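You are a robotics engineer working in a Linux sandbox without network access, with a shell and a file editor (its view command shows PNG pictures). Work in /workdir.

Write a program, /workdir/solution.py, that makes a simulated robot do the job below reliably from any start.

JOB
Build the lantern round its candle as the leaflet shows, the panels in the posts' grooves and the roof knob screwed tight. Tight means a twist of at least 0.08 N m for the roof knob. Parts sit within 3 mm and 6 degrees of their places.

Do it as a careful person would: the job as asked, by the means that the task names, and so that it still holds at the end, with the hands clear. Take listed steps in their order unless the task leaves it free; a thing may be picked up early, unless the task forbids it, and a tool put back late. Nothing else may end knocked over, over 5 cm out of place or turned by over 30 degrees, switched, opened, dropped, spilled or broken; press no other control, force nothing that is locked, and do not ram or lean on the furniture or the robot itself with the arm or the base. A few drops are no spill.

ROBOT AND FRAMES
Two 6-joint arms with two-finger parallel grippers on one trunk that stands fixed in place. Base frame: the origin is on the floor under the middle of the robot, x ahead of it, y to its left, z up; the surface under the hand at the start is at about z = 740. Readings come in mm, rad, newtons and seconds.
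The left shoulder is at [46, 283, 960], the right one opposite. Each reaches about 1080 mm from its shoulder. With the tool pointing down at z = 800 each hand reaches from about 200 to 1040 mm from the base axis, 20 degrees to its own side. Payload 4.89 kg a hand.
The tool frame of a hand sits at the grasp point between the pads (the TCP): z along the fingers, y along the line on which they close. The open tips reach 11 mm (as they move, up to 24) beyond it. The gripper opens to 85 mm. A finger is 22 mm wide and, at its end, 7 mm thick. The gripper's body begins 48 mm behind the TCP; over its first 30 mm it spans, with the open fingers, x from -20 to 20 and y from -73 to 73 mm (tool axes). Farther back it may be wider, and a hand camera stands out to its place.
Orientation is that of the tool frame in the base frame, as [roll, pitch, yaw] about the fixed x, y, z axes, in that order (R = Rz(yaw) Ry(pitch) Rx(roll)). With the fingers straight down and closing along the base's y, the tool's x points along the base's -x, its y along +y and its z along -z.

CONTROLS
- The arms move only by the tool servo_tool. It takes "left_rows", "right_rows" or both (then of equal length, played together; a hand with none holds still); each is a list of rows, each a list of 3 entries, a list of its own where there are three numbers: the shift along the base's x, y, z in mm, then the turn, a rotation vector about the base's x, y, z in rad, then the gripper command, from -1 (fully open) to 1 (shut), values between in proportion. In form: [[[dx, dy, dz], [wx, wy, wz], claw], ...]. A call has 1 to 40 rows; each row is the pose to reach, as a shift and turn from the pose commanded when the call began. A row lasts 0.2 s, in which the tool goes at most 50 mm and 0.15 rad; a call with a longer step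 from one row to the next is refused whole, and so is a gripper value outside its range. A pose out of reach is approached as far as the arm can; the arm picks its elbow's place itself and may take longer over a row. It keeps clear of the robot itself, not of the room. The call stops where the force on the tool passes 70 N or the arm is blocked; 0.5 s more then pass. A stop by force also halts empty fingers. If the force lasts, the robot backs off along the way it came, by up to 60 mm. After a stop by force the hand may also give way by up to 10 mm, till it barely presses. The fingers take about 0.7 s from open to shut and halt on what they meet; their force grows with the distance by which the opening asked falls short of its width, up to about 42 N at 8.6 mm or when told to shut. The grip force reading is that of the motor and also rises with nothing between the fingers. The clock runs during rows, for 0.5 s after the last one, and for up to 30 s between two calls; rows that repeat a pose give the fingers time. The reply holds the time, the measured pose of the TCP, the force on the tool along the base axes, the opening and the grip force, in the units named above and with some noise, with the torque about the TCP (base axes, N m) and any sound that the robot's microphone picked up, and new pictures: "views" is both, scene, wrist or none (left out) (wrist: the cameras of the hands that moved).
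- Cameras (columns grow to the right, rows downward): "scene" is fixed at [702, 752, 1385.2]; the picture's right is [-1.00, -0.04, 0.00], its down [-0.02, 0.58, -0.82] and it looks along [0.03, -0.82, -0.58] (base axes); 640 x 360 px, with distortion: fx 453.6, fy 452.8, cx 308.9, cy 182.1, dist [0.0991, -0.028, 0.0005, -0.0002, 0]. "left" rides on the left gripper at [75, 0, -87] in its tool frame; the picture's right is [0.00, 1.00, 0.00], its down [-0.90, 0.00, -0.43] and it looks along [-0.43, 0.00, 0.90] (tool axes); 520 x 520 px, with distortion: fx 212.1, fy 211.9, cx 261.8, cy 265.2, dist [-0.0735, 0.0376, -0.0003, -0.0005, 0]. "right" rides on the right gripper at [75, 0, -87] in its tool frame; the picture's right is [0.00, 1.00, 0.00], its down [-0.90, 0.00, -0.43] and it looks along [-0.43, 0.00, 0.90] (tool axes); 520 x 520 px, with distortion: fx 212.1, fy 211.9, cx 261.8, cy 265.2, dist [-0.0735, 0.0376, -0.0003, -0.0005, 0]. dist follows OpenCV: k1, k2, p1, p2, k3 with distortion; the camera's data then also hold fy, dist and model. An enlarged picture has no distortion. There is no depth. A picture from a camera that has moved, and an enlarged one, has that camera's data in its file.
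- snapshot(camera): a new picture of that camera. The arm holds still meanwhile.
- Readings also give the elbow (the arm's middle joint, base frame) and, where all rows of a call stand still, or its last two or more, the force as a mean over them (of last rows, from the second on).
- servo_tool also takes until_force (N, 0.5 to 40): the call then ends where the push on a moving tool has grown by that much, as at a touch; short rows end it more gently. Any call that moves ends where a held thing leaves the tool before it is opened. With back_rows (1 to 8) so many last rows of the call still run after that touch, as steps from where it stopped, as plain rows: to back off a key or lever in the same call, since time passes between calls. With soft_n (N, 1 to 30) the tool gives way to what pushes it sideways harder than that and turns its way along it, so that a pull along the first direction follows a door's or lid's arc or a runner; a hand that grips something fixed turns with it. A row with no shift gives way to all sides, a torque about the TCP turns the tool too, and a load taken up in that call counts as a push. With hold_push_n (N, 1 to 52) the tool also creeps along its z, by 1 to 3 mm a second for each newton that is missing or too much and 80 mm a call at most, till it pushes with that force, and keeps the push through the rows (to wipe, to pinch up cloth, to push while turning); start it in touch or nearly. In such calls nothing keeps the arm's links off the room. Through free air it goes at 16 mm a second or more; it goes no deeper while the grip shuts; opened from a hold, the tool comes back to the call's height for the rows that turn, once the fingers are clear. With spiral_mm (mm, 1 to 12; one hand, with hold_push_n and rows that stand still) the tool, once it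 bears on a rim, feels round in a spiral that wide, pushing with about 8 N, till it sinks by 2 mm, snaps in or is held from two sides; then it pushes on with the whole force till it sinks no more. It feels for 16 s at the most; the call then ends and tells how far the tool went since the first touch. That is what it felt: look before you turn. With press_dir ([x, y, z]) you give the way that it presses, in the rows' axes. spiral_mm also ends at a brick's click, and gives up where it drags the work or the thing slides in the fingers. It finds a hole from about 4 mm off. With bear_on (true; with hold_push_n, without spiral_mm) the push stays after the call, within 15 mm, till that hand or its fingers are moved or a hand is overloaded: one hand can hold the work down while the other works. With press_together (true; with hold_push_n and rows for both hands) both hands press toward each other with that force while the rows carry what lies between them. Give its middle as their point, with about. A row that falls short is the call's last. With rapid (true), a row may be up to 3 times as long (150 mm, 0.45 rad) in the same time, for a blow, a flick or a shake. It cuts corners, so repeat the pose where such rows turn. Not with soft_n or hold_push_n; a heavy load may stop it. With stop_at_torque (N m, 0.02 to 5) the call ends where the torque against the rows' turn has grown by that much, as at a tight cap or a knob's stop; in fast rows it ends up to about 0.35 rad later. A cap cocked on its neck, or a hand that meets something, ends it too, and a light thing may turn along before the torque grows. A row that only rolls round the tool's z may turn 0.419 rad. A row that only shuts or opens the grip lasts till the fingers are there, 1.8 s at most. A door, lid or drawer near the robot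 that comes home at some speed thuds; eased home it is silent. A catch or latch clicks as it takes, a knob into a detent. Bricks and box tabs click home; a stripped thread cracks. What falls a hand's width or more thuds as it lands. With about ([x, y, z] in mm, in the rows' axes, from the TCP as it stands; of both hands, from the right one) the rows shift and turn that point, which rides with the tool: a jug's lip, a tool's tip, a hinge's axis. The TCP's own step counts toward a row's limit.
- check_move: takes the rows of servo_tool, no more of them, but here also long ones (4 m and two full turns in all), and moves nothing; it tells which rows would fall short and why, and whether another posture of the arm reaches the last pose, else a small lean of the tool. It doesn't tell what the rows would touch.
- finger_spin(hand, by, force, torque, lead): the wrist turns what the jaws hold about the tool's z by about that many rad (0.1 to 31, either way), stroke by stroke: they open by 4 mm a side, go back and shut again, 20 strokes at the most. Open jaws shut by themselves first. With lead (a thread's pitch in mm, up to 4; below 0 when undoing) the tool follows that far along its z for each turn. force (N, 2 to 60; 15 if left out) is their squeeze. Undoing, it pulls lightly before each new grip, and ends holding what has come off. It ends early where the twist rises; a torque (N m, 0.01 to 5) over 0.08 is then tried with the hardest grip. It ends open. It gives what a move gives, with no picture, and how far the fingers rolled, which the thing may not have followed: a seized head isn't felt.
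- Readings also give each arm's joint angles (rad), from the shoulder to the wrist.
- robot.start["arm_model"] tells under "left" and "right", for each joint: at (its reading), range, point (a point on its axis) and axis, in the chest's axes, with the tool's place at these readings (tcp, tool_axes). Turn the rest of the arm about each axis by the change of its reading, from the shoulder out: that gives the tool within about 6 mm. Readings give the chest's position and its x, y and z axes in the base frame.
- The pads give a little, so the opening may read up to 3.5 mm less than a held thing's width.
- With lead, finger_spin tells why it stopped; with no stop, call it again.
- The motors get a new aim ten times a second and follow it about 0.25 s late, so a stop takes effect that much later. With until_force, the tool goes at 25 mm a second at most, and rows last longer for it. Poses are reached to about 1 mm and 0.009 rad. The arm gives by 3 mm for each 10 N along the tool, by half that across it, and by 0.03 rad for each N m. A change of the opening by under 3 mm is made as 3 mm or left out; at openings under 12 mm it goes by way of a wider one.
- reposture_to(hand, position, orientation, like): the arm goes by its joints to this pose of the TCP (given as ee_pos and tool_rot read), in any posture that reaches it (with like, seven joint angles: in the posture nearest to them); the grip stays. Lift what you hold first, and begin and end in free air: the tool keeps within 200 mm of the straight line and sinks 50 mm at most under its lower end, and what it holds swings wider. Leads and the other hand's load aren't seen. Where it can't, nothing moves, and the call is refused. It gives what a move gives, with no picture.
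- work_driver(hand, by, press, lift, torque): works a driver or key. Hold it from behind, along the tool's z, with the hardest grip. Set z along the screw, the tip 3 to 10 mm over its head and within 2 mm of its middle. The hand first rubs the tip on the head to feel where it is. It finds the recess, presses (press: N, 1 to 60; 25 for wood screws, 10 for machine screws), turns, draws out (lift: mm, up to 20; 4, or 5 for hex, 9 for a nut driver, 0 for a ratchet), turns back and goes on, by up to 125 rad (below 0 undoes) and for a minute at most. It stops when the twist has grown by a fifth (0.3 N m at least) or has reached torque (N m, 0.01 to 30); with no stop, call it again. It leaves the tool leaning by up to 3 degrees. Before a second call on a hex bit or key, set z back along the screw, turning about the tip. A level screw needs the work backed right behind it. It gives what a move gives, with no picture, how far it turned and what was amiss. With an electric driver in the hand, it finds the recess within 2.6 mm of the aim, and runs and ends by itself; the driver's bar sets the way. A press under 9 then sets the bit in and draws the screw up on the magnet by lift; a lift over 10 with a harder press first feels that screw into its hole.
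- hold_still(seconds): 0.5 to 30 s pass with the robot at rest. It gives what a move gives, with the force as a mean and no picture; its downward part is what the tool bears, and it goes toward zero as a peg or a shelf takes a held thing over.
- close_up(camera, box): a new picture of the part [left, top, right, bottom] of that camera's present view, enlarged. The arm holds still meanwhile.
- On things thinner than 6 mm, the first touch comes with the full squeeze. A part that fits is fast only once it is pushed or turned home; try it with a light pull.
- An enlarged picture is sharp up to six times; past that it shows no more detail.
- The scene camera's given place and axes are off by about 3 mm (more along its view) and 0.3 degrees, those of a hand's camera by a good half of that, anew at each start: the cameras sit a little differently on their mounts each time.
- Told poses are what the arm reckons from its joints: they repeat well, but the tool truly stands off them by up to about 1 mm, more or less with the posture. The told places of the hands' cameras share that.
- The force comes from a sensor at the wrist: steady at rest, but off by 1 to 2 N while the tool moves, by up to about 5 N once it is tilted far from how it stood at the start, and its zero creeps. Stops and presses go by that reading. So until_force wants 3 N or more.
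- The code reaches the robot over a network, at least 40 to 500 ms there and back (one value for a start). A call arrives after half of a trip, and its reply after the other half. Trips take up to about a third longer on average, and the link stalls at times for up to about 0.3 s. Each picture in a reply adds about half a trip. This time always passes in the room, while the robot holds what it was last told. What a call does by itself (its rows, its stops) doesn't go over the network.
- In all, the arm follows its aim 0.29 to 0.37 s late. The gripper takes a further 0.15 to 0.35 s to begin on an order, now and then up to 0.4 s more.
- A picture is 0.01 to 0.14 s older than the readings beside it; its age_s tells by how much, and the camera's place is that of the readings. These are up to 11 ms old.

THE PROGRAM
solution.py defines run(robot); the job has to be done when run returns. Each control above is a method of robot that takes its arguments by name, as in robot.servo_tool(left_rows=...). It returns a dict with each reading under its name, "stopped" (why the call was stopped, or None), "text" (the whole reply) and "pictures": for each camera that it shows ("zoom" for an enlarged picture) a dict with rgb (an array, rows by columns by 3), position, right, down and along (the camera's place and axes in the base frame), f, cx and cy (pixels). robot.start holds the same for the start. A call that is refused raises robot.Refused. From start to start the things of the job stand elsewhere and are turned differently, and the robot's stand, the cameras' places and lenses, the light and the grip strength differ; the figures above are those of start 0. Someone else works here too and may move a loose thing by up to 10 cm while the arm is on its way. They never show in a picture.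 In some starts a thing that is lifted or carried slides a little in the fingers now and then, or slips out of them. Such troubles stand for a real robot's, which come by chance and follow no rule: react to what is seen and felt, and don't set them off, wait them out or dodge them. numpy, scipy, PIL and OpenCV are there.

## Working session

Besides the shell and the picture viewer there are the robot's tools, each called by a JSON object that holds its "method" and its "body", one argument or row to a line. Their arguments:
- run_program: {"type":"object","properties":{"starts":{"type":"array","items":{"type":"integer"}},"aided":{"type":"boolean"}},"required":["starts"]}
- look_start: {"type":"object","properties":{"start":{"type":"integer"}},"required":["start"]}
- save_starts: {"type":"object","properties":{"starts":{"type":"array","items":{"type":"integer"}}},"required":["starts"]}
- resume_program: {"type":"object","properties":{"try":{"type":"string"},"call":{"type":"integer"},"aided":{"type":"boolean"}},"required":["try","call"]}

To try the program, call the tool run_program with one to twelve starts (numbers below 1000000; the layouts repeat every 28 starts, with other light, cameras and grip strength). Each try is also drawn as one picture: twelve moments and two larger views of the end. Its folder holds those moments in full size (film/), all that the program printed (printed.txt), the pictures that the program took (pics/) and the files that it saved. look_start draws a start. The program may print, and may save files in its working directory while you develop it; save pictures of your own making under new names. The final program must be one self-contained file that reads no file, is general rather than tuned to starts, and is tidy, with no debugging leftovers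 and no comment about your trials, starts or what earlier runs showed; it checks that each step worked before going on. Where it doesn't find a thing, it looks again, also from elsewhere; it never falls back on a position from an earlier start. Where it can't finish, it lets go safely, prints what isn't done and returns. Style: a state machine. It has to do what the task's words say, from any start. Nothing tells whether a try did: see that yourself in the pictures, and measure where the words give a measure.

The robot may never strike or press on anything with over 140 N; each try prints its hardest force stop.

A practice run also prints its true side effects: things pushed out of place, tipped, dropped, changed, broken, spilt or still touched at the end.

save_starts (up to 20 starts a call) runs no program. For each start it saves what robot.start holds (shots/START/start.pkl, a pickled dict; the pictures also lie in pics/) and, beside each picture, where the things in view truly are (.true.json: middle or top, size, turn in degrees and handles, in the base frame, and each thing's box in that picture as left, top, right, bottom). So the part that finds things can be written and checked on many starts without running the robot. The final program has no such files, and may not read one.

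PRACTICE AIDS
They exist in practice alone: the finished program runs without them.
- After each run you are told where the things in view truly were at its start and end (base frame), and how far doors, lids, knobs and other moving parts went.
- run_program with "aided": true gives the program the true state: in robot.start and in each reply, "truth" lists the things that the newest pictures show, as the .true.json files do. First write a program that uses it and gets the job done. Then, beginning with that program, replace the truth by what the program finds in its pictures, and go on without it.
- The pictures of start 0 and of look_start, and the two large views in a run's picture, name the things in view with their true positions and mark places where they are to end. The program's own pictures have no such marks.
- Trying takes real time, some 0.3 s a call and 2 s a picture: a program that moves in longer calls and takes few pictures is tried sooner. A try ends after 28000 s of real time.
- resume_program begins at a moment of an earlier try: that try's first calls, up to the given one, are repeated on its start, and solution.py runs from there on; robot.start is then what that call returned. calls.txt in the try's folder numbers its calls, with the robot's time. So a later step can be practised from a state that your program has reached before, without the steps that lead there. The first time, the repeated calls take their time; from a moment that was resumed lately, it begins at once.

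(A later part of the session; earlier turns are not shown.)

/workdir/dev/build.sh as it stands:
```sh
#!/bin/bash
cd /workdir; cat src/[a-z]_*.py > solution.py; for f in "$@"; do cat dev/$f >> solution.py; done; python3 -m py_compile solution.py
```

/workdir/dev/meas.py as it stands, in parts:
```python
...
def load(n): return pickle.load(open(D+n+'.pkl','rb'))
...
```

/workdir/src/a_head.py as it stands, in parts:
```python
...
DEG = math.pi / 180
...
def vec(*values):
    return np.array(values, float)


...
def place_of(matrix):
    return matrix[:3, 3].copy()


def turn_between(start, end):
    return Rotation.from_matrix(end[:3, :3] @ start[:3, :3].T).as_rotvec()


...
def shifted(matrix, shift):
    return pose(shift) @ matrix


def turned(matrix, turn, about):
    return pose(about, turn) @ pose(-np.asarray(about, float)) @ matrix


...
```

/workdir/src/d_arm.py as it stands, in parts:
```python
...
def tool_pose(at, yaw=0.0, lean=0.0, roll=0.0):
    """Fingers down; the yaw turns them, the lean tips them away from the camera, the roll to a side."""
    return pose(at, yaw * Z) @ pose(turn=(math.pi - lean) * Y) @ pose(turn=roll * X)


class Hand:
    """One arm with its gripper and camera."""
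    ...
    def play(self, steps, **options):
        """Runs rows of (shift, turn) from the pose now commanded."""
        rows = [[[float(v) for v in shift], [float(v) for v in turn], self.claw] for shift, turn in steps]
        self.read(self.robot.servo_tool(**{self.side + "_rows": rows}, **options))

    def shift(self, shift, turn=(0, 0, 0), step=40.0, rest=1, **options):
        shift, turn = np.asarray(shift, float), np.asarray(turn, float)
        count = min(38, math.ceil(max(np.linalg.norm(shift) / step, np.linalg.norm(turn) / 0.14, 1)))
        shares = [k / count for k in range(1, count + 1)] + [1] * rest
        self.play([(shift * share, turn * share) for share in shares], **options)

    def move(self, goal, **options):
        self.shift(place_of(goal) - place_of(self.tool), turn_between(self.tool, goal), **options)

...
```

View /workdir/pics/m1.png

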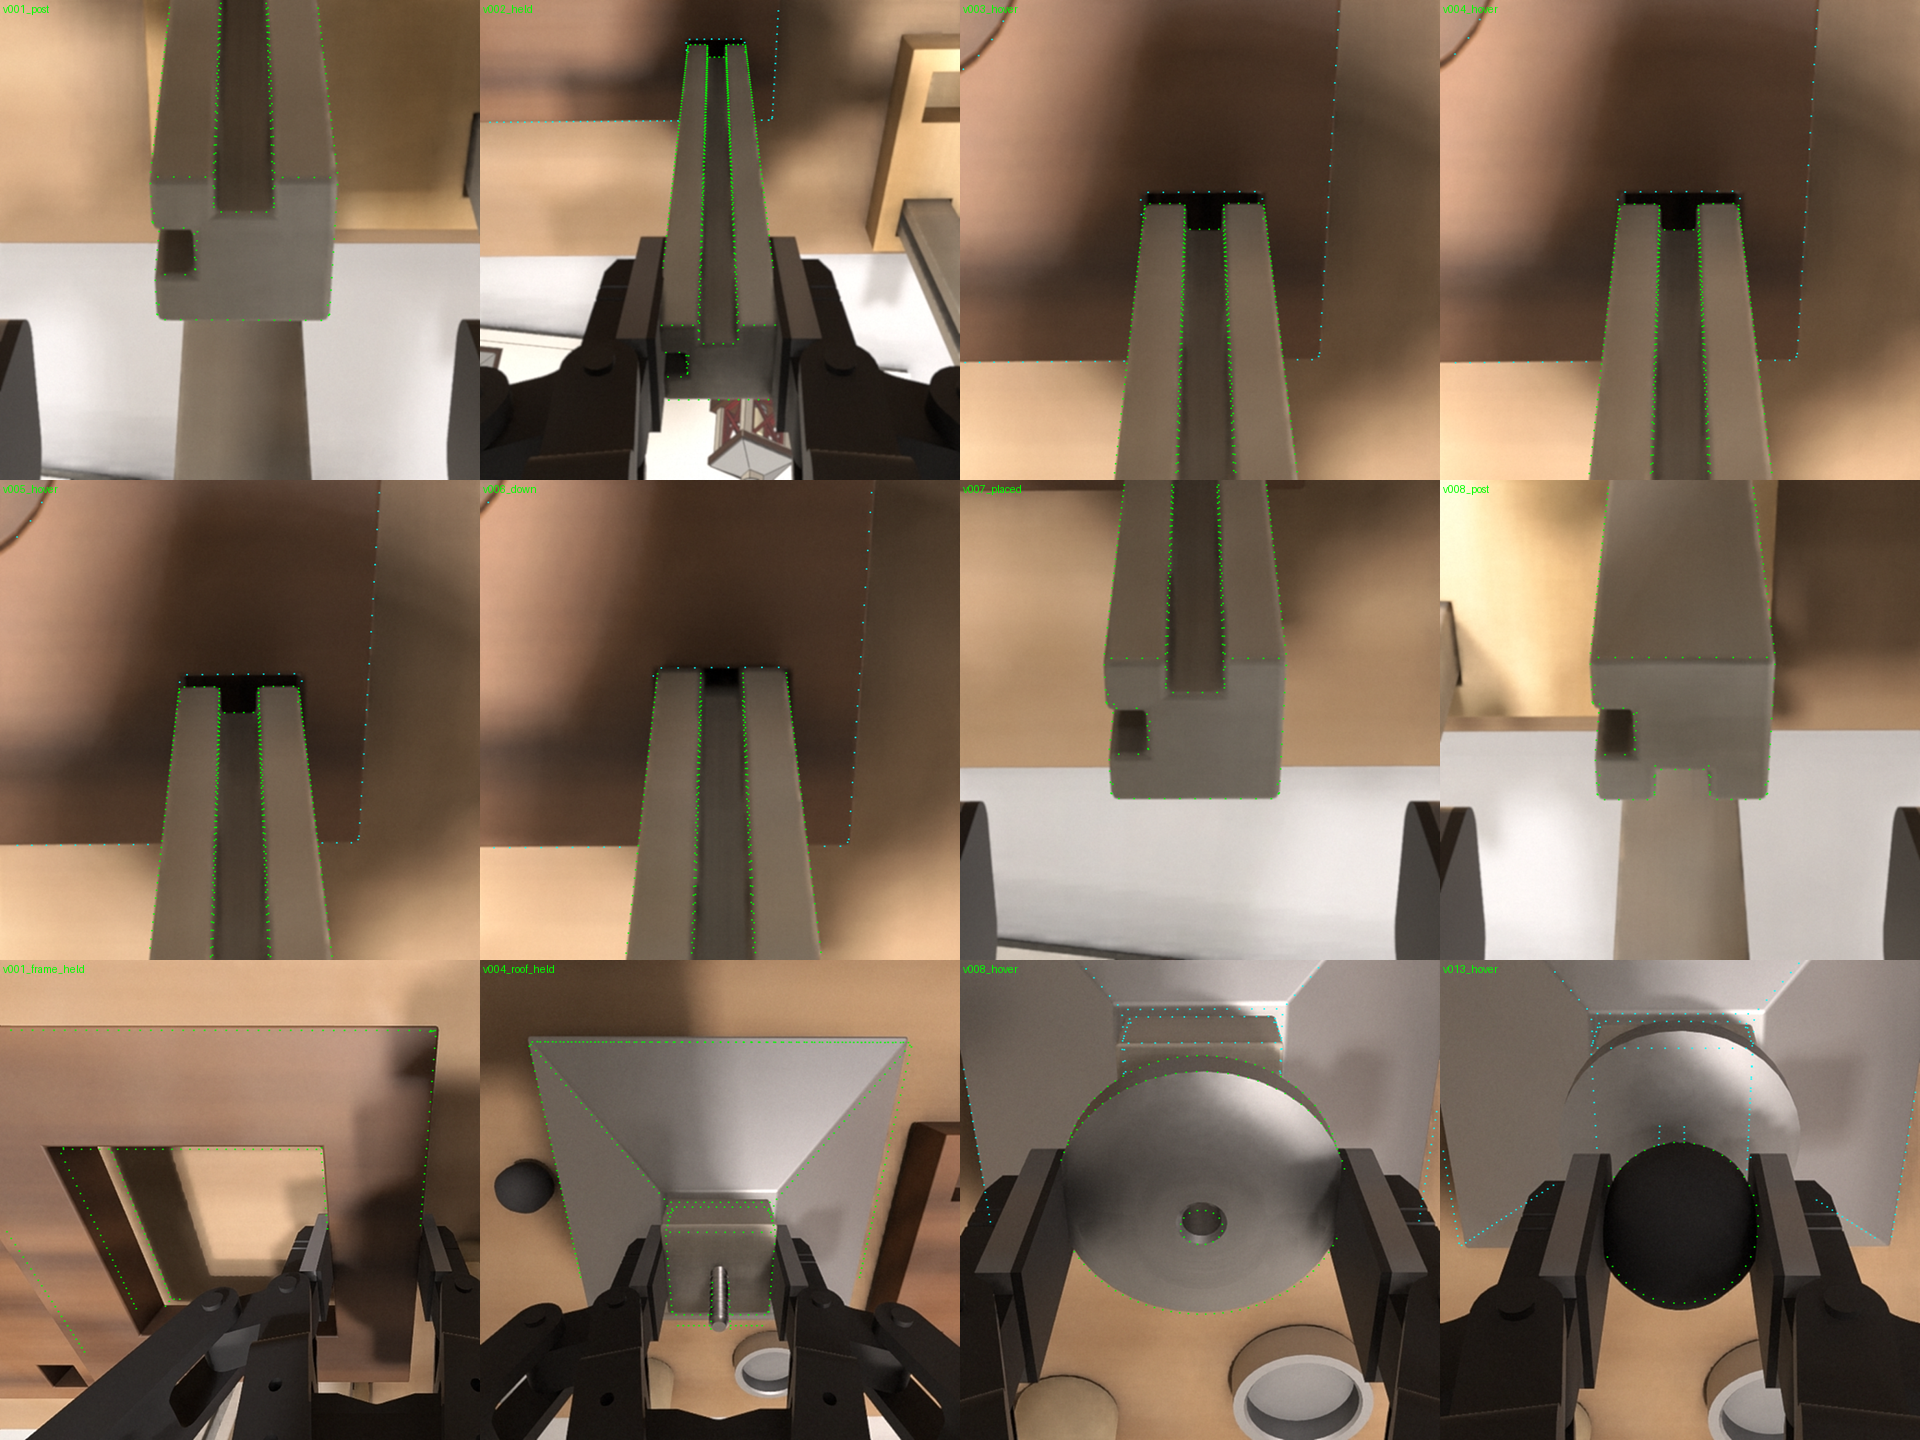

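```bash
cd /workdir; cat > dev/x6.py <<'EOF'
def run(robot):
    L=Hand(robot,'left'); Hand.quiet=1
    log=[]
    L.move(tool_pose((720,150,1000),-40*DEG,15*DEG))
    def go(tag,shift,turn=(0,0,0),**k):
        L.shift(shift,turn,**k); log.append((tag,np.array(shift,float),np.array(turn,float),L.told.copy(),L.joints.copy(),L.time))
    for i in range(4): go('zero',(0,0,0))
    for i in range(16): go('z3',(0,0,3*(-1)**i))
    for i in range(10): go('z3slow',(0,0,4*(-1)**i),step=1,until_force=5)
    for i in range(10): go('z.3',(0,0,-.3))
    for i in range(10): go('x.2',(.2,0,0))
    for i in range(10): go('x.05',(-.05,0,0))
    for i in range(10): go('y1',(0,(-1)**i,0))
    for i in range(10): go('z30',(0,0,30*(-1)**i))
    for i in range(10): go('rx.1',(0,0,0),(.1*DEG,0,0))
    for i in range(10): go('rz1',(0,0,0),(0,0,DEG*(-1)**i))
    for i in range(10): go('rtiny',(0,0,0),(0,0,.005*DEG))
    for i in range(10): go('z3rest4',(0,0,3*(-1)**i),rest=4)
    pickle.dump(log,open('log.pkl','wb'))
EOF
dev/build.sh dbg.py x6.py; python3 -c "
import pickle,numpy as np
for s in range(28):
    st=pickle.load(open(f'shots/{s}/start.pkl','rb')); print(s,st['chest position'],st['left_ee_pos'],st['right_ee_pos'],st['left_tool_rot'],st['right_tool_rot'],st['arm_model']['left']['point'][0])"
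```

```text
0 [0.1, -0.1, 960.1] [663.2, 221.3, 1049.3] [607.7, -317.0, 1062.1] [3.141, 0.0, 3.141] [-3.141, 0.0, 3.141] [60.0, 420.0, 0.0]
1 [0.0, -0.1, 959.8] [573.7, 222.5, 1024.3] [643.7, -304.0, 1078.1] [3.142, 0.0, -3.142] [3.142, 0.0, -3.141] [60.0, 420.0, 0.0]
2 [-0.2, -0.1, 960.0] [628.8, 242.8, 1038.1] [528.4, -186.7, 1015.6] [3.141, -0.002, 3.142] [3.14, 0.0, 3.142] [60.0, 420.0, 0.0]
3 [0.1, -0.0, 959.9] [611.2, 365.2, 1058.5] [527.1, -190.4, 1009.4] [-3.14, 0.002, 3.142] [-3.142, -0.002, 3.14] [60.0, 420.0, 0.0]
4 [0.0, -0.1, 960.0] [546.1, 271.5, 1044.6] [559.6, -278.7, 1025.5] [-3.141, 0.0, 3.142] [-3.142, -0.002, -3.14] [60.0, 420.0, 0.0]
5 [-0.0, -0.0, 959.9] [602.6, 329.1, 1020.6] [528.2, -187.8, 1095.1] [3.141, 0.0, -3.141] [3.14, 0.002, 3.142] [60.0, 420.0, 0.0]
6 [0.2, 0.1, 960.1] [585.3, 292.3, 1082.9] [537.4, -159.8, 1053.8] [-3.141, 0.0, -3.14] [-3.14, 0.0, 3.14] [60.0, 420.0, 0.0]
7 [-0.2, -0.0, 960.3] [541.7, 144.0, 1035.8] [649.9, -447.3, 1073.7] [3.142, 0.0, 3.141] [3.141, 0.0, -3.141] [60.0, 420.0, 0.0]
8 [-0.1, -0.1, 960.0] [574.4, 227.1, 1032.3] [529.5, -183.5, 1085.1] [-3.139, 0.0, -3.138] [3.141, 0.0, -3.14] [60.0, 420.0, 0.0]
9 [0.1, -0.0, 960.1] [524.8, 281.3, 1049.4] [592.1, -268.8, 1029.3] [-3.141, -0.002, -3.14] [-3.142, -0.002, 3.14] [60.0, 420.0, 0.0]
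10 [0.1, 0.1, 960.0] [602.1, 348.6, 1070.8] [531.9, -177.1, 1078.4] [-3.141, 0.0, 3.141] [3.141, 0.0, -3.142] [60.0, 420.0, 0.0]
11 [-0.0, -0.1, 960.1] [588.1, 335.1, 1103.4] [533.4, -171.1, 1085.8] [-3.141, 0.0, 3.141] [-3.141, -0.002, 3.14] [60.0, 420.0, 0.0]
12 [-0.0, 0.1, 959.9] [555.6, 265.3, 996.4] [717.1, -318.6, 1005.6] [3.142, 0.002, 3.141] [-3.14, 0.0, -3.142] [60.0, 420.0, 0.0]
13 [-0.1, -0.0, 959.7] [629.5, 442.0, 1053.6] [541.3, -145.8, 1072.2] [3.141, 0.0, 3.142] [3.142, 0.002, 3.14] [60.0, 420.0, 0.0]
14 [-0.2, 0.0, 959.9] [635.3, 280.3, 1016.4] [646.9, -195.2, 1068.0] [-3.142, -0.002, -3.14] [-3.141, 0.0, -3.14] [60.0, 420.0, 0.0]
15 [0.1, -0.0, 959.8] [627.6, 337.8, 1026.4] [519.9, -208.4, 998.7] [-3.141, 0.0, -3.14] [3.141, -0.002, -3.14] [60.0, 420.0, 0.0]
16 [0.2, -0.0, 960.0] [572.2, 281.4, 1105.1] [614.9, -306.6, 996.0] [3.142, 0.0, -3.142] [3.141, 0.002, -3.141] [60.0, 420.0, 0.0]
17 [0.1, 0.0, 959.9] [701.9, 390.6, 1011.0] [520.5, -207.8, 1026.6] [-3.141, 0.0, 3.141] [3.14, 0.0, 3.14] [60.0, 420.0, 0.0]
18 [0.1, 0.0, 960.0] [573.3, 268.4, 1029.6] [607.4, -190.8, 1010.9] [-3.139, 0.001, -3.14] [-3.142, 0.0, 3.141] [60.0, 420.0, 0.0]
19 [0.1, 0.1, 960.1] [591.0, 366.4, 1021.5] [607.6, -216.3, 1024.9] [-3.142, 0.0, -3.141] [-3.142, 0.0, 3.142] [60.0, 420.0, 0.0]
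20 [0.2, 0.0, 960.0] [696.0, 342.8, 1014.9] [502.3, -248.6, 1075.1] [-3.141, -0.002, -3.142] [3.141, 0.0, -3.142] [60.0, 420.0, 0.0]
21 [-0.1, 0.1, 959.9] [545.6, 128.2, 1095.8] [616.4, -283.6, 1037.2] [3.142, 0.0, -3.142] [3.141, 0.0, -3.142] [60.0, 420.0, 0.0]
22 [-0.0, 0.1, 960.1] [645.6, 383.4, 1072.5] [627.7, -300.6, 1006.6] [3.141, 0.0, -3.141] [3.142, 0.0, -3.142] [60.0, 420.0, 0.0]
23 [0.1, 0.1, 960.0] [518.8, 212.6, 1006.6] [531.2, -179.0, 1069.4] [-3.141, 0.0, 3.14] [3.142, 0.002, -3.141] [60.0, 420.0, 0.0]
24 [-0.1, 0.1, 960.0] [544.9, 134.2, 1085.3] [592.9, -309.6, 1095.3] [3.141, 0.0, -3.14] [3.142, 0.0, 3.142] [60.0, 420.0, 0.0]
25 [0.0, 0.0, 959.9] [414.0, 570.7, 1100.5] [494.9, -262.8, 1094.8] [3.141, 0.0, -3.141] [3.141, 0.002, -3.142] [60.0, 420.0, 0.0]
26 [0.0, -0.2, 960.0] [683.7, 339.2, 1005.8] [575.7, -201.8, 1072.3] [-3.141, 0.0, 3.141] [3.141, 0.0, -3.14] [60.0, 420.0, 0.0]
27 [0.0, -0.2, 960.2] [380.1, 620.2, 1004.4] [643.7, -235.5, 1011.0] [-3.14, 0.0, -3.141] [-3.142, 0.0, -3.142] [60.0, 420.0, 0.0]
```

{"method": "run_program", "body": {
  "starts": [6],
  "aided": true
}}

```text
start 6: the program ran to its end; ended at 184 s after 121 calls; force stops 0; side effects: none; picture: runs/011_start6/film.png
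truly, at the start (base frame, mm): candle dish middle [924.0, -171.0, 757.0], turned 127.0 degrees; pillar candle middle [804.0, -276.0, 787.0], turned -65.0 degrees; corner post middle [852.0, 263.0, 823.0], turned -90.0 degrees; crossed panel middle [770.0, 400.0, 810.0], turned -90.0 degrees; corner post middle [852.0, 197.0, 823.0], turned -180.0 degrees; crossed panel middle [820.0, 400.0, 810.0], turned -90.0 degrees; corner post middle [918.0, 263.0, 823.0], turned 0.0 degrees; crossed panel middle [870.0, 400.0, 810.0], turned -90.0 degrees; corner post middle [918.0, 197.0, 823.0], turned -90.0 degrees; crossed panel middle [920.0, 400.0, 810.0], turned -90.0 degrees; top frame middle [718.0, 227.0, 758.0], turned -90.0 degrees; lantern roof middle [725.0, -155.0, 792.0], turned -90.0 degrees; cupola dome middle [780.0, -376.0, 756.0], turned 52.0 degrees; roof knob middle [935.0, -276.0, 762.0], turned 1.0 degrees; lantern base middle [775.0, 35.0, 764.0], turned -90.0 degrees; lantern work board middle [785.0, 35.0, 754.0], turned -90.0 degrees
truly, at the end (base frame, mm): candle dish middle [924.0, -171.0, 757.0], turned 127.0 degrees; pillar candle middle [804.0, -276.0, 787.0], turned -65.0 degrees; corner post middle [852.0, 263.0, 823.0], turned -90.0 degrees; crossed panel middle [770.0, 400.0, 810.0], turned -90.0 degrees; corner post middle [852.0, 197.0, 823.0], turned -180.0 degrees; crossed panel middle [820.0, 400.0, 810.0], turned -90.0 degrees; corner post middle [918.0, 263.0, 823.0], turned 0.0 degrees; crossed panel middle [870.0, 400.0, 810.0], turned -90.0 degrees; corner post middle [918.0, 197.0, 823.0], turned -90.0 degrees; crossed panel middle [920.0, 400.0, 810.0], turned -90.0 degrees; top frame middle [718.0, 227.0, 758.0],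 turned -90.0 degrees; lantern roof middle [725.0, -155.0, 792.0], turned -90.0 degrees; cupola dome middle [780.0, -376.0, 756.0], turned 52.0 degrees; roof knob middle [935.0, -276.0, 762.0], turned 1.0 degrees; lantern base middle [775.0, 35.0, 764.0], turned -90.0 degrees; lantern work board middle [785.0, 35.0, 754.0], turned -90.0 degrees
```

```bash
cd /workdir/dev; cat > an6.py <<'EOF'
from lib import *
log=pickle.load(open('/workdir/runs/011_start6/log.pkl','rb'))
cmd=log[0][3].copy(); prev=log[0][4]
for tag,s,t,T,q,tm in log:
    cmd=shifted(turned(cmd,t,place_of(cmd)),s)
    print(f'{tag:8s}',s,t/DEG,'err',place_of(T)-place_of(cmd),turn_between(cmd,T)/DEG,'dq',np.round((q-prev)*1000).astype(int),tm); prev=q
EOF
python3 an6.py
```

```text
zero     [0. 0. 0.] [0. 0. 0.] err [0. 0. 0.] [0. 0. 0.] dq [0 0 0 0 0 0] 3.6
zero     [0. 0. 0.] [0. 0. 0.] err [0. 0. 0.] [0. 0. 0.] dq [0 0 0 0 0 0] 5.1
zero     [0. 0. 0.] [0. 0. 0.] err [0. 0. 0.] [0. 0. 0.] dq [0 0 0 0 0 0] 6.5
zero     [0. 0. 0.] [0. 0. 0.] err [0. 0. 0.] [0. 0. 0.] dq [0 0 0 0 0 0] 7.9
z3       [0. 0. 3.] [0. 0. 0.] err [0.2 0.  0.1] [0. 0. 0.] dq [ 0 -4 -6 -7  0  0] 9.3
z3       [ 0.  0. -3.] [0. 0. 0.] err [ 0.  -0.1  0.2] [0. 0. 0.] dq [0 4 6 7 0 0] 10.7
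z3       [0. 0. 3.] [0. 0. 0.] err [ 0.  -0.4  0.2] [0. 0. 0.] dq [ 0 -4 -6 -7  0  0] 12.1
z3       [ 0.  0. -3.] [0. 0. 0.] err [0.1 0.1 0.1] [0. 0. 0.] dq [0 4 6 7 0 0] 13.5
z3       [0. 0. 3.] [0. 0. 0.] err [ 0.2 -0.2  0.2] [0. 0. 0.] dq [ 0 -4 -6 -7  0  0] 14.9
z3       [ 0.  0. -3.] [0. 0. 0.] err [ 0.2 -0.1 -0.1] [0. 0. 0.] dq [0 4 6 7 0 0] 16.4
z3       [0. 0. 3.] [0. 0. 0.] err [ 0.2 -0.1  0. ] [0. 0. 0.] dq [ 0 -4 -6 -7  0  0] 17.8
z3       [ 0.  0. -3.] [0. 0. 0.] err [ 0.1 -0.2  0. ] [0. 0. 0.] dq [0 4 6 7 0 0] 19.2
z3       [0. 0. 3.] [0. 0. 0.] err [0.2 0.  0.2] [0. 0. 0.] dq [ 0 -4 -6 -7  0  0] 20.6
z3       [ 0.  0. -3.] [0. 0. 0.] err [ 0.2 -0.1  0. ] [0. 0. 0.] dq [0 4 6 7 0 0] 22.0
z3       [0. 0. 3.] [0. 0. 0.] err [ 0.3 -0.1  0.1] [0. 0. 0.] dq [ 0 -4 -6 -7  0  0] 23.4
z3       [ 0.  0. -3.] [0. 0. 0.] err [ 0.1 -0.1  0. ] [0. 0. 0.] dq [0 4 6 7 0 0] 24.8
z3       [0. 0. 3.] [0. 0. 0.] err [ 0.  -0.2  0.1] [0. 0. 0.] dq [ 0 -4 -6 -7  0  0] 26.2
z3       [ 0.  0. -3.] [0. 0. 0.] err [ 0.2 -0.1  0.1] [0. 0. 0.] dq [0 4 6 7 0 0] 27.7
z3       [0. 0. 3.] [0. 0. 0.] err [ 0.3 -0.2  0.2] [0. 0. 0.] dq [ 0 -4 -6 -7  0  0] 29.1
z3       [ 0.  0. -3.] [0. 0. 0.] err [ 0.2 -0.1  0. ] [0. 0. 0.] dq [0 4 6 7 0 0] 30.5
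z3slow   [0. 0. 4.] [0. 0. 0.] err [-0.1 -0.1  0. ] [0. 0. 0.] dq [ 0 -4 -7 -8  0  0] 32.5
z3slow   [ 0.  0. -4.] [0. 0. 0.] err [ 0.1 -0.2 -0.3] [0. 0. 0.] dq [ 0  4  7 10  0  0] 34.5
z3slow   [0. 0. 4.] [0. 0. 0.] err [-0.1 -0.2  0.1] [0. 0. 0.] dq [  0  -4  -7 -10   0   0] 36.5
z3slow   [ 0.  0. -4.] [0. 0. 0.] err [ 0.3 -0.2  0.3] [0. 0. 0.] dq [0 4 7 8 0 0] 38.5
z3slow   [0. 0. 4.] [0. 0. 0.] err [ 0.5  0.  -0.1] [0. 0. 0.] dq [ 0 -4 -7 -8  0  0] 40.5
z3slow   [ 0.  0. -4.] [0. 0. 0.] err [ 0.2 -0.1 -0.2] [0. 0. 0.] dq [0 4 5 8 0 0] 42.5
z3slow   [0. 0. 4.] [0. 0. 0.] err [ 0.2 -0.1 -0.2] [0. 0. 0.] dq [ 0 -4 -5 -8  0  0] 44.6
z3slow   [ 0.  0. -4.] [0. 0. 0.] err [ 0.6 -0.1 -0.3] [0. 0. 0.] dq [ 0  4  5 10  0  0] 46.6
z3slow   [0. 0. 4.] [0. 0. 0.] err [ 0.3  0.  -0.2] [0. 0. 0.] dq [  0  -4  -5 -10   0   0] 48.6
z3slow   [ 0.  0. -4.] [0. 0. 0.] err [ 0.4 -0.2  0.4] [0. 0. 0.] dq [0 4 5 8 0 0] 50.6
z.3      [ 0.   0.  -0.3] [0. 0. 0.] err [ 0.5 -0.3 -0.4] [0. 0. 0.] dq [0 0 2 2 0 0] 52.0
z.3      [ 0.   0.  -0.3] [0. 0. 0.] err [ 0.5 -0.3 -0.1] [0. 0. 0.] dq [0 0 0 0 0 0] 53.4
z.3      [ 0.   0.  -0.3] [0. 0. 0.] err [ 0.5 -0.3  0.2] [0. 0. 0.] dq [0 0 0 0 0 0] 54.8
z.3      [ 0.   0.  -0.3] [0. 0. 0.] err [ 0.5  0.  -0.3] [0. 0. 0.] dq [0 1 0 2 0 0] 56.2
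z.3      [ 0.   0.  -0.3] [0. 0. 0.] err [ 0.5 -0.1  0.1] [0. 0. 0.] dq [0 0 0 0 0 0] 57.6
z.3      [ 0.   0.  -0.3] [0. 0. 0.] err [0.5 0.  0.4] [0. 0. 0.] dq [0 0 0 0 0 0] 59.1
z.3      [ 0.   0.  -0.3] [0. 0. 0.] err [ 0.3  0.1 -0.4] [0. 0. 0.] dq [0 0 1 1 0 0] 60.5
z.3      [ 0.   0.  -0.3] [0. 0. 0.] err [ 0.3  0.1 -0. ] [0. 0. 0.] dq [0 0 0 0 0 0] 61.9
z.3      [ 0.   0.  -0.3] [0. 0. 0.] err [0.3 0.1 0.3] [0. 0. 0.] dq [0 0 0 0 0 0] 63.3
z.3      [ 0.   0.  -0.3] [0. 0. 0.] err [0.3 0.1 0.6] [0. 0. 0.] dq [0 0 0 0 0 0] 64.7
x.2      [0.2 0.  0. ] [0. 0. 0.] err [0.1 0.1 0.6] [0. 0. 0.] dq [0 0 0 0 0 0] 66.1
x.2      [0.2 0.  0. ] [0. 0. 0.] err [-0.1  0.1  0.6] [0. 0. 0.] dq [0 0 0 0 0 0] 67.5
x.2      [0.2 0.  0. ] [0. 0. 0.] err [-0.3  0.1  0.6] [0. 0. 0.] dq [0 0 0 0 0 0] 69.0
x.2      [0.2 0.  0. ] [0. 0. 0.] err [ 0.8 -0.3 -0.3] [0. 0. 0.] dq [ 0  4 -1  2  0  0] 70.4
x.2      [0.2 0.  0. ] [0. 0. 0.] err [ 0.6 -0.2 -0.3] [0. 0. 0.] dq [0 0 0 0 0 0] 71.8
x.2      [0.2 0.  0. ] [0. 0. 0.] err [ 0.4 -0.2 -0.3] [0. 0. 0.] dq [0 0 0 0 0 0] 73.2
x.2      [0.2 0.  0. ] [0. 0. 0.] err [ 0.2 -0.2 -0.3] [0. 0. 0.] dq [0 0 0 0 0 0] 74.6
x.2      [0.2 0.  0. ] [0. 0. 0.] err [-0.  -0.2 -0.3] [0. 0. 0.] dq [0 0 0 0 0 0] 76.0
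x.2      [0.2 0.  0. ] [0. 0. 0.] err [ 0.8  0.3 -0.3] [0. 0. 0.] dq [ 0  2 -4 -2  0  0] 77.4
x.2      [0.2 0.  0. ] [0. 0. 0.] err [ 0.6  0.2 -0.2] [0. 0. 0.] dq [0 0 0 0 0 0] 78.8
x.05     [-0.05  0.    0.  ] [0. 0. 0.] err [ 0.65  0.2  -0.3 ] [0. 0. 0.] dq [0 0 0 0 0 0] 80.2
x.05     [-0.05  0.    0.  ] [0. 0. 0.] err [ 0.7  0.2 -0.3] [0. 0. 0.] dq [0 0 0 0 0 0] 81.7
x.05     [-0.05  0.    0.  ] [0. 0. 0.] err [ 0.75  0.2  -0.3 ] [0. 0. 0.] dq [0 0 0 0 0 0] 83.1
x.05     [-0.05  0.    0.  ] [0. 0. 0.] err [ 0.8  0.2 -0.3] [0. 0. 0.] dq [0 0 0 0 0 0] 84.5
x.05     [-0.05  0.    0.  ] [0. 0. 0.] err [ 0.85  0.2  -0.3 ] [0. 0. 0.] dq [0 0 0 0 0 0] 85.9
x.05     [-0.05  0.    0.  ] [0. 0. 0.] err [-0.  -0.3 -0.1] [0. 0. 0.] dq [ 0 -2  4  2  0  0] 87.3
x.05     [-0.05  0.    0.  ] [0. 0. 0.] err [ 0.05 -0.2  -0.1 ] [0. 0. 0.] dq [0 0 0 0 0 0] 88.7
x.05     [-0.05  0.    0.  ] [0. 0. 0.] err [ 0.1 -0.2 -0.1] [0. 0. 0.] dq [0 0 0 0 0 0] 90.1
x.05     [-0.05  0.    0.  ] [0. 0. 0.] err [ 0.15 -0.2  -0.1 ] [0. 0. 0.] dq [0 0 0 0 0 0] 91.5
x.05     [-0.05  0.    0.  ] [0. 0. 0.] err [ 0.2 -0.2 -0.1] [0. 0. 0.] dq [0 0 0 0 0 0] 93.0
y1       [0. 1. 0.] [0. 0. 0.] err [-0.5 -0.3 -0.3] [0. 0. 0.] dq [-2 -2  1  0 -2  0] 94.4
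y1       [ 0. -1.  0.] [0. 0. 0.] err [-0.  -0.3 -0.3] [0. 0. 0.] dq [ 2  2 -1  0  2  0] 95.8
y1       [0. 1. 0.] [0. 0. 0.] err [-0.5 -0.4 -0.2] [0. 0. 0.] dq [-2 -2  1  0 -2  0] 97.2
y1       [ 0. -1.  0.] [0. 0. 0.] err [ 0.1 -0.2 -0.3] [0. 0. 0.] dq [ 2  2 -1  0  2  0] 98.6
y1       [0. 1. 0.] [0. 0. 0.] err [-0.4 -0.4  0.1] [0. 0. 0.] dq [-2 -2  1  0 -2  0] 100.0
y1       [ 0. -1.  0.] [0. 0. 0.] err [-0.  -0.3 -0.2] [0. 0. 0.] dq [ 2  2 -1  0  2  0] 101.4
y1       [0. 1. 0.] [0. 0. 0.] err [-0.4 -0.2 -0.1] [0. 0. 0.] dq [-2 -2  1  0 -2  0] 102.8
y1       [ 0. -1.  0.] [0. 0. 0.] err [ 0.1 -0.2 -0. ] [0. 0. 0.] dq [ 2  2 -1  0  2  0] 104.3
y1       [0. 1. 0.] [0. 0. 0.] err [-0.3 -0.5 -0. ] [0. 0. 0.] dq [-2 -2  1  0 -2  0] 105.7
y1       [ 0. -1.  0.] [0. 0. 0.] err [ 0.2 -0.6 -0.1] [0. 0. 0.] dq [ 2  2 -1  0  2  0] 107.1
z30      [ 0.  0. 30.] [0. 0. 0.] err [ 0.3 -0.4 -0.1] [0. 0. 0.] dq [  0 -23 -49 -71   0   0] 108.5
z30      [  0.   0. -30.] [0. 0. 0.] err [-0.  -0.4  0.2] [0. 0. 0.] dq [ 0 23 49 71  0  0] 109.9
z30      [ 0.  0. 30.] [0. 0. 0.] err [-0.  -0.2  0.3] [0. 0. 0.] dq [  0 -23 -49 -71   0   0] 111.3
z30      [  0.   0. -30.] [0. 0. 0.] err [-0.5 -0.1  0.6] [0. 0. 0.] dq [ 0 21 49 69  0  0] 112.7
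z30      [ 0.  0. 30.] [0. 0. 0.] err [-0.1 -0.2  0.1] [0. 0. 0.] dq [  0 -21 -47 -69   0   0] 114.1
z30      [  0.   0. -30.] [0. 0. 0.] err [-0.3 -0.3 -0.1] [0. 0. 0.] dq [ 0 23 47 71  0  0] 115.5
z30      [ 0.  0. 30.] [0. 0. 0.] err [-0.  -0.3 -0.3] [0. 0. 0.] dq [  0 -23 -47 -70   0   0] 117.0
z30      [  0.   0. -30.] [0. 0. 0.] err [-0.3 -0.4  0.4] [0. 0. 0.] dq [ 0 23 47 68  0  0] 118.4
z30      [ 0.  0. 30.] [0. 0. 0.] err [-0.4 -0.3  0.1] [0. 0. 0.] dq [  0 -23 -47 -68   0   0] 119.8
z30      [  0.   0. -30.] [0. 0. 0.] err [-0.1 -0.2  0.2] [0. 0. 0.] dq [ 0 23 47 70  0  0] 121.2
rx.1     [0. 0. 0.] [0.1 0.  0. ] err [-0.1 -0.2  0.1] [-0.1 -0.   0. ] dq [0 0 0 0 0 0] 122.6
rx.1     [0. 0. 0.] [0.1 0.  0. ] err [-0.1 -0.2  0.1] [-0.2  0.   0. ] dq [0 0 0 0 0 0] 124.0
rx.1     [0. 0. 0.] [0.1 0.  0. ] err [-0.1 -0.2  0.1] [-0.3 -0.  -0. ] dq [0 0 0 0 0 0] 125.4
rx.1     [0. 0. 0.] [0.1 0.  0. ] err [-0.1 -0.3  0.1] [0.06 0.29 0.05] dq [  3   2  -7 -10   7   2] 126.8
rx.1     [0. 0. 0.] [0.1 0.  0. ] err [-0.1 -0.3  0.2] [-0.04  0.29  0.05] dq [0 0 0 0 0 0] 128.2
rx.1     [0. 0. 0.] [0.1 0.  0. ] err [-0.1 -0.3  0.2] [-0.14  0.29  0.05] dq [0 0 0 0 0 0] 129.7
rx.1     [0. 0. 0.] [0.1 0.  0. ] err [-0.1 -0.3  0.2] [-0.24  0.29  0.05] dq [0 0 0 0 0 0] 131.1
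rx.1     [0. 0. 0.] [0.1 0.  0. ] err [-0.1 -0.3  0.2] [-0.34  0.29  0.05] dq [0 0 0 0 0 0] 132.5
rx.1     [0. 0. 0.] [0.1 0.  0. ] err [-0.1 -0.3  0.2] [-0.44  0.29  0.05] dq [0 0 0 0 0 0] 133.9
rx.1     [0. 0. 0.] [0.1 0.  0. ] err [-0.1 -0.3  0.2] [-0.04  0.54  0.05] dq [ 2  1 -6 -9  7  2] 135.3
rz1      [0. 0. 0.] [0. 0. 1.] err [-0.1 -0.4  0.2] [-0.05  0.54  0.02] dq [ 2  0  0  4  5 17] 136.7
rz1      [0. 0. 0.] [ 0.  0. -1.] err [-0.  -0.3  0.2] [-0.04  0.54  0.05] dq [ -2   0   0  -4  -5 -17] 138.1
rz1      [0. 0. 0.] [0. 0. 1.] err [-0.1 -0.3  0.1] [-0.05  0.54 -0.09] dq [ 2  0  0  4  3 15] 139.6
rz1      [0. 0. 0.] [ 0.  0. -1.] err [-0.  -0.3  0.2] [-0.04  0.54  0.05] dq [ -2   0   0  -4  -3 -17] 141.0
rz1      [0. 0. 0.] [0. 0. 1.] err [-0.1 -0.4  0.2] [-0.05  0.54 -0.09] dq [ 2  0  0  4  3 17] 142.4
rz1      [0. 0. 0.] [ 0.  0. -1.] err [-0.  -0.3  0.2] [-0.04  0.54  0.05] dq [ -2   0   0  -4  -3 -17] 143.8
rz1      [0. 0. 0.] [0. 0. 1.] err [-0.1 -0.4  0.2] [-0.05  0.54 -0.09] dq [ 2  0  0  4  3 17] 145.2
rz1      [0. 0. 0.] [ 0.  0. -1.] err [-0.1 -0.3  0.2] [-0.04  0.54  0.05] dq [ -2   0   0  -4  -3 -17] 146.6
rz1      [0. 0. 0.] [0. 0. 1.] err [-0.1 -0.4  0.2] [-0.05  0.54 -0.09] dq [ 2  0  0  4  3 17] 148.0
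rz1      [0. 0. 0.] [ 0.  0. -1.] err [-0.1 -0.3  0.2] [-0.04  0.54  0.05] dq [ -2   0   0  -4  -3 -17] 149.4
rtiny    [0. 0. 0.] [0.   0.   0.01] err [-0.1 -0.3  0.2] [-0.04  0.54 -0.07] dq [0 0 0 0 0 0] 150.8
rtiny    [0. 0. 0.] [0.   0.   0.01] err [-0.1 -0.3  0.3] [-0.04  0.54 -0.08] dq [0 0 0 0 0 0] 152.3
rtiny    [0. 0. 0.] [0.   0.   0.01] err [-0.1 -0.3  0.3] [-0.04  0.54 -0.08] dq [0 0 0 0 0 0] 153.7
rtiny    [0. 0. 0.] [0.   0.   0.01] err [-0.1 -0.3  0.3] [-0.04  0.54 -0.09] dq [0 0 0 0 0 0] 155.1
rtiny    [0. 0. 0.] [0.   0.   0.01] err [-0.1 -0.3  0.2] [-0.04  0.54 -0.09] dq [0 0 0 0 0 0] 156.5
rtiny    [0. 0. 0.] [0.   0.   0.01] err [-0.1 -0.3  0.2] [-0.04  0.54 -0.1 ] dq [0 0 0 0 0 0] 157.9
rtiny    [0. 0. 0.] [0.   0.   0.01] err [-0.1 -0.3  0.2] [-0.04  0.54 -0.1 ] dq [0 0 0 0 0 0] 159.3
rtiny    [0. 0. 0.] [0.   0.   0.01] err [-0.1 -0.3  0.2] [-0.04  0.54 -0.11] dq [0 0 0 0 0 0] 160.7
rtiny    [0. 0. 0.] [0.   0.   0.01] err [-0.1 -0.3  0.3] [-0.04  0.54 -0.11] dq [0 0 0 0 0 0] 162.1
rtiny    [0. 0. 0.] [0.   0.   0.01] err [-0.1 -0.3  0.3] [-0.04  0.54 -0.12] dq [0 0 0 0 0 0] 163.6
z3rest4  [0. 0. 3.] [0. 0. 0.] err [-0.4 -0.4  0.3] [-0.04  0.54 -0.12] dq [ 0 -1 -5 -7  0  0] 165.6
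z3rest4  [ 0.  0. -3.] [0. 0. 0.] err [ 0.1 -0.1  0.4] [-0.04  0.54 -0.12] dq [0 1 5 7 0 0] 167.6
z3rest4  [0. 0. 3.] [0. 0. 0.] err [-0.2 -0.4  0.5] [-0.04  0.54 -0.12] dq [ 0 -1 -5 -7  0  0] 169.6
z3rest4  [ 0.  0. -3.] [0. 0. 0.] err [-0.3 -0.4  0.2] [-0.04  0.54 -0.12] dq [0 1 5 7 0 0] 171.6
z3rest4  [0. 0. 3.] [0. 0. 0.] err [-0.3 -0.3  0.2] [-0.04  0.54 -0.12] dq [ 0 -1 -5 -7  0  0] 173.6
z3rest4  [ 0.  0. -3.] [0. 0. 0.] err [-0.3 -0.3 -0. ] [-0.04  0.54 -0.12] dq [0 1 5 7 0 0] 175.6
z3rest4  [0. 0. 3.] [0. 0. 0.] err [-0.2 -0.2  0.1] [-0.04  0.54 -0.12] dq [ 0 -1 -5 -7  0  0] 177.6
z3rest4  [ 0.  0. -3.] [0. 0. 0.] err [-0.3 -0.3  0.3] [-0.04  0.54 -0.12] dq [0 1 5 7 0 0] 179.6
z3rest4  [0. 0. 3.] [0. 0. 0.] err [-0.1 -0.2  0.2] [-0.04  0.54 -0.12] dq [ 0 -1 -5 -7  0  0] 181.7
z3rest4  [ 0.  0. -3.] [0. 0. 0.] err [-0.2 -0.1  0.2] [-0.04  0.54 -0.12] dq [0 1 5 7 0 0] 183.7
```

```bash
cd /workdir; cat > dev/x6.py <<'EOF'
def run(robot):
    L=Hand(robot,'left'); Hand.quiet=1
    log=[]
    L.move(tool_pose((720,150,1000),-40*DEG,15*DEG))
    def go(tag,shift,turn=(0,0,0),ws=(0,0,0),wt=(0,0,0)):
        s=vec(*shift);t=vec(*turn)
        L.play([(s+ws,t+wt),(s,t),(s,t)]); log.append((tag,s,t,L.told.copy(),L.joints.copy(),L.time))
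    for i in range(4): go('wig',(0,0,0),wt=(0,0,1.5*DEG))
    for i in range(12): go('rx.1',(0,0,0),(.1*DEG,0,0),wt=(0,0,1.5*DEG))
    for i in range(12): go('rz.1',(0,0,0),(0,0,.1*DEG),wt=(0,0,1.5*DEG))
    for i in range(12): go('rz.1b',(0,0,0),(0,0,-.1*DEG),wt=(0,0,4*DEG*(-1)**i))
    for i in range(12): go('ry.1',(0,0,0),(0,.1*DEG,0),wt=(0,2*DEG,0))
    for i in range(12): go('x.1',(.1,0,0),ws=(0,0,2))
    for i in range(12): go('y.1',(0,.1,0),ws=(0,0,6))
    pickle.dump(log,open('log.pkl','wb'))
EOF
dev/build.sh dbg.py x6.py
```

```text
(no output)
```

{"method": "run_program", "body": {
  "starts": [6],
  "aided": true
}}

```text
start 6: the program ran to its end; ended at 125 s after 77 calls; force stops 0; side effects: none; picture: runs/012_start6/film.png
truly, at the start (base frame, mm): candle dish middle [924.0, -171.0, 757.0], turned 127.0 degrees; pillar candle middle [804.0, -276.0, 787.0], turned -65.0 degrees; corner post middle [852.0, 263.0, 823.0], turned -90.0 degrees; crossed panel middle [770.0, 400.0, 810.0], turned -90.0 degrees; corner post middle [852.0, 197.0, 823.0], turned -180.0 degrees; crossed panel middle [820.0, 400.0, 810.0], turned -90.0 degrees; corner post middle [918.0, 263.0, 823.0], turned 0.0 degrees; crossed panel middle [870.0, 400.0, 810.0], turned -90.0 degrees; corner post middle [918.0, 197.0, 823.0], turned -90.0 degrees; crossed panel middle [920.0, 400.0, 810.0], turned -90.0 degrees; top frame middle [718.0, 227.0, 758.0], turned -90.0 degrees; lantern roof middle [725.0, -155.0, 792.0], turned -90.0 degrees; cupola dome middle [780.0, -376.0, 756.0], turned 52.0 degrees; roof knob middle [935.0, -276.0, 762.0], turned 1.0 degrees; lantern base middle [775.0, 35.0, 764.0], turned -90.0 degrees; lantern work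 board middle [785.0, 35.0, 754.0], turned -90.0 degrees
truly, at the end (base frame, mm): candle dish middle [924.0, -171.0, 757.0], turned 127.0 degrees; pillar candle middle [804.0, -276.0, 787.0], turned -65.0 degrees; corner post middle [852.0, 263.0, 823.0], turned -90.0 degrees; crossed panel middle [770.0, 400.0, 810.0], turned -90.0 degrees; corner post middle [852.0, 197.0, 823.0], turned -180.0 degrees; crossed panel middle [820.0, 400.0, 810.0], turned -90.0 degrees; corner post middle [918.0, 263.0, 823.0], turned 0.0 degrees; crossed panel middle [870.0, 400.0, 810.0], turned -90.0 degrees; corner post middle [918.0, 197.0, 823.0], turned -90.0 degrees; crossed panel middle [920.0, 400.0, 810.0], turned -90.0 degrees; top frame middle [718.0, 227.0, 758.0], turned -90.0 degrees; lantern roof middle [725.0, -155.0, 792.0], turned -90.0 degrees; cupola dome middle [780.0, -376.0, 756.0], turned 52.0 degrees; roof knob middle [935.0, -276.0, 762.0], turned 1.0 degrees; lantern base middle [775.0, 35.0, 764.0], turned -90.0 degrees; lantern work board middle [785.0, 35.0, 754.0], turned -90.0 degrees
```

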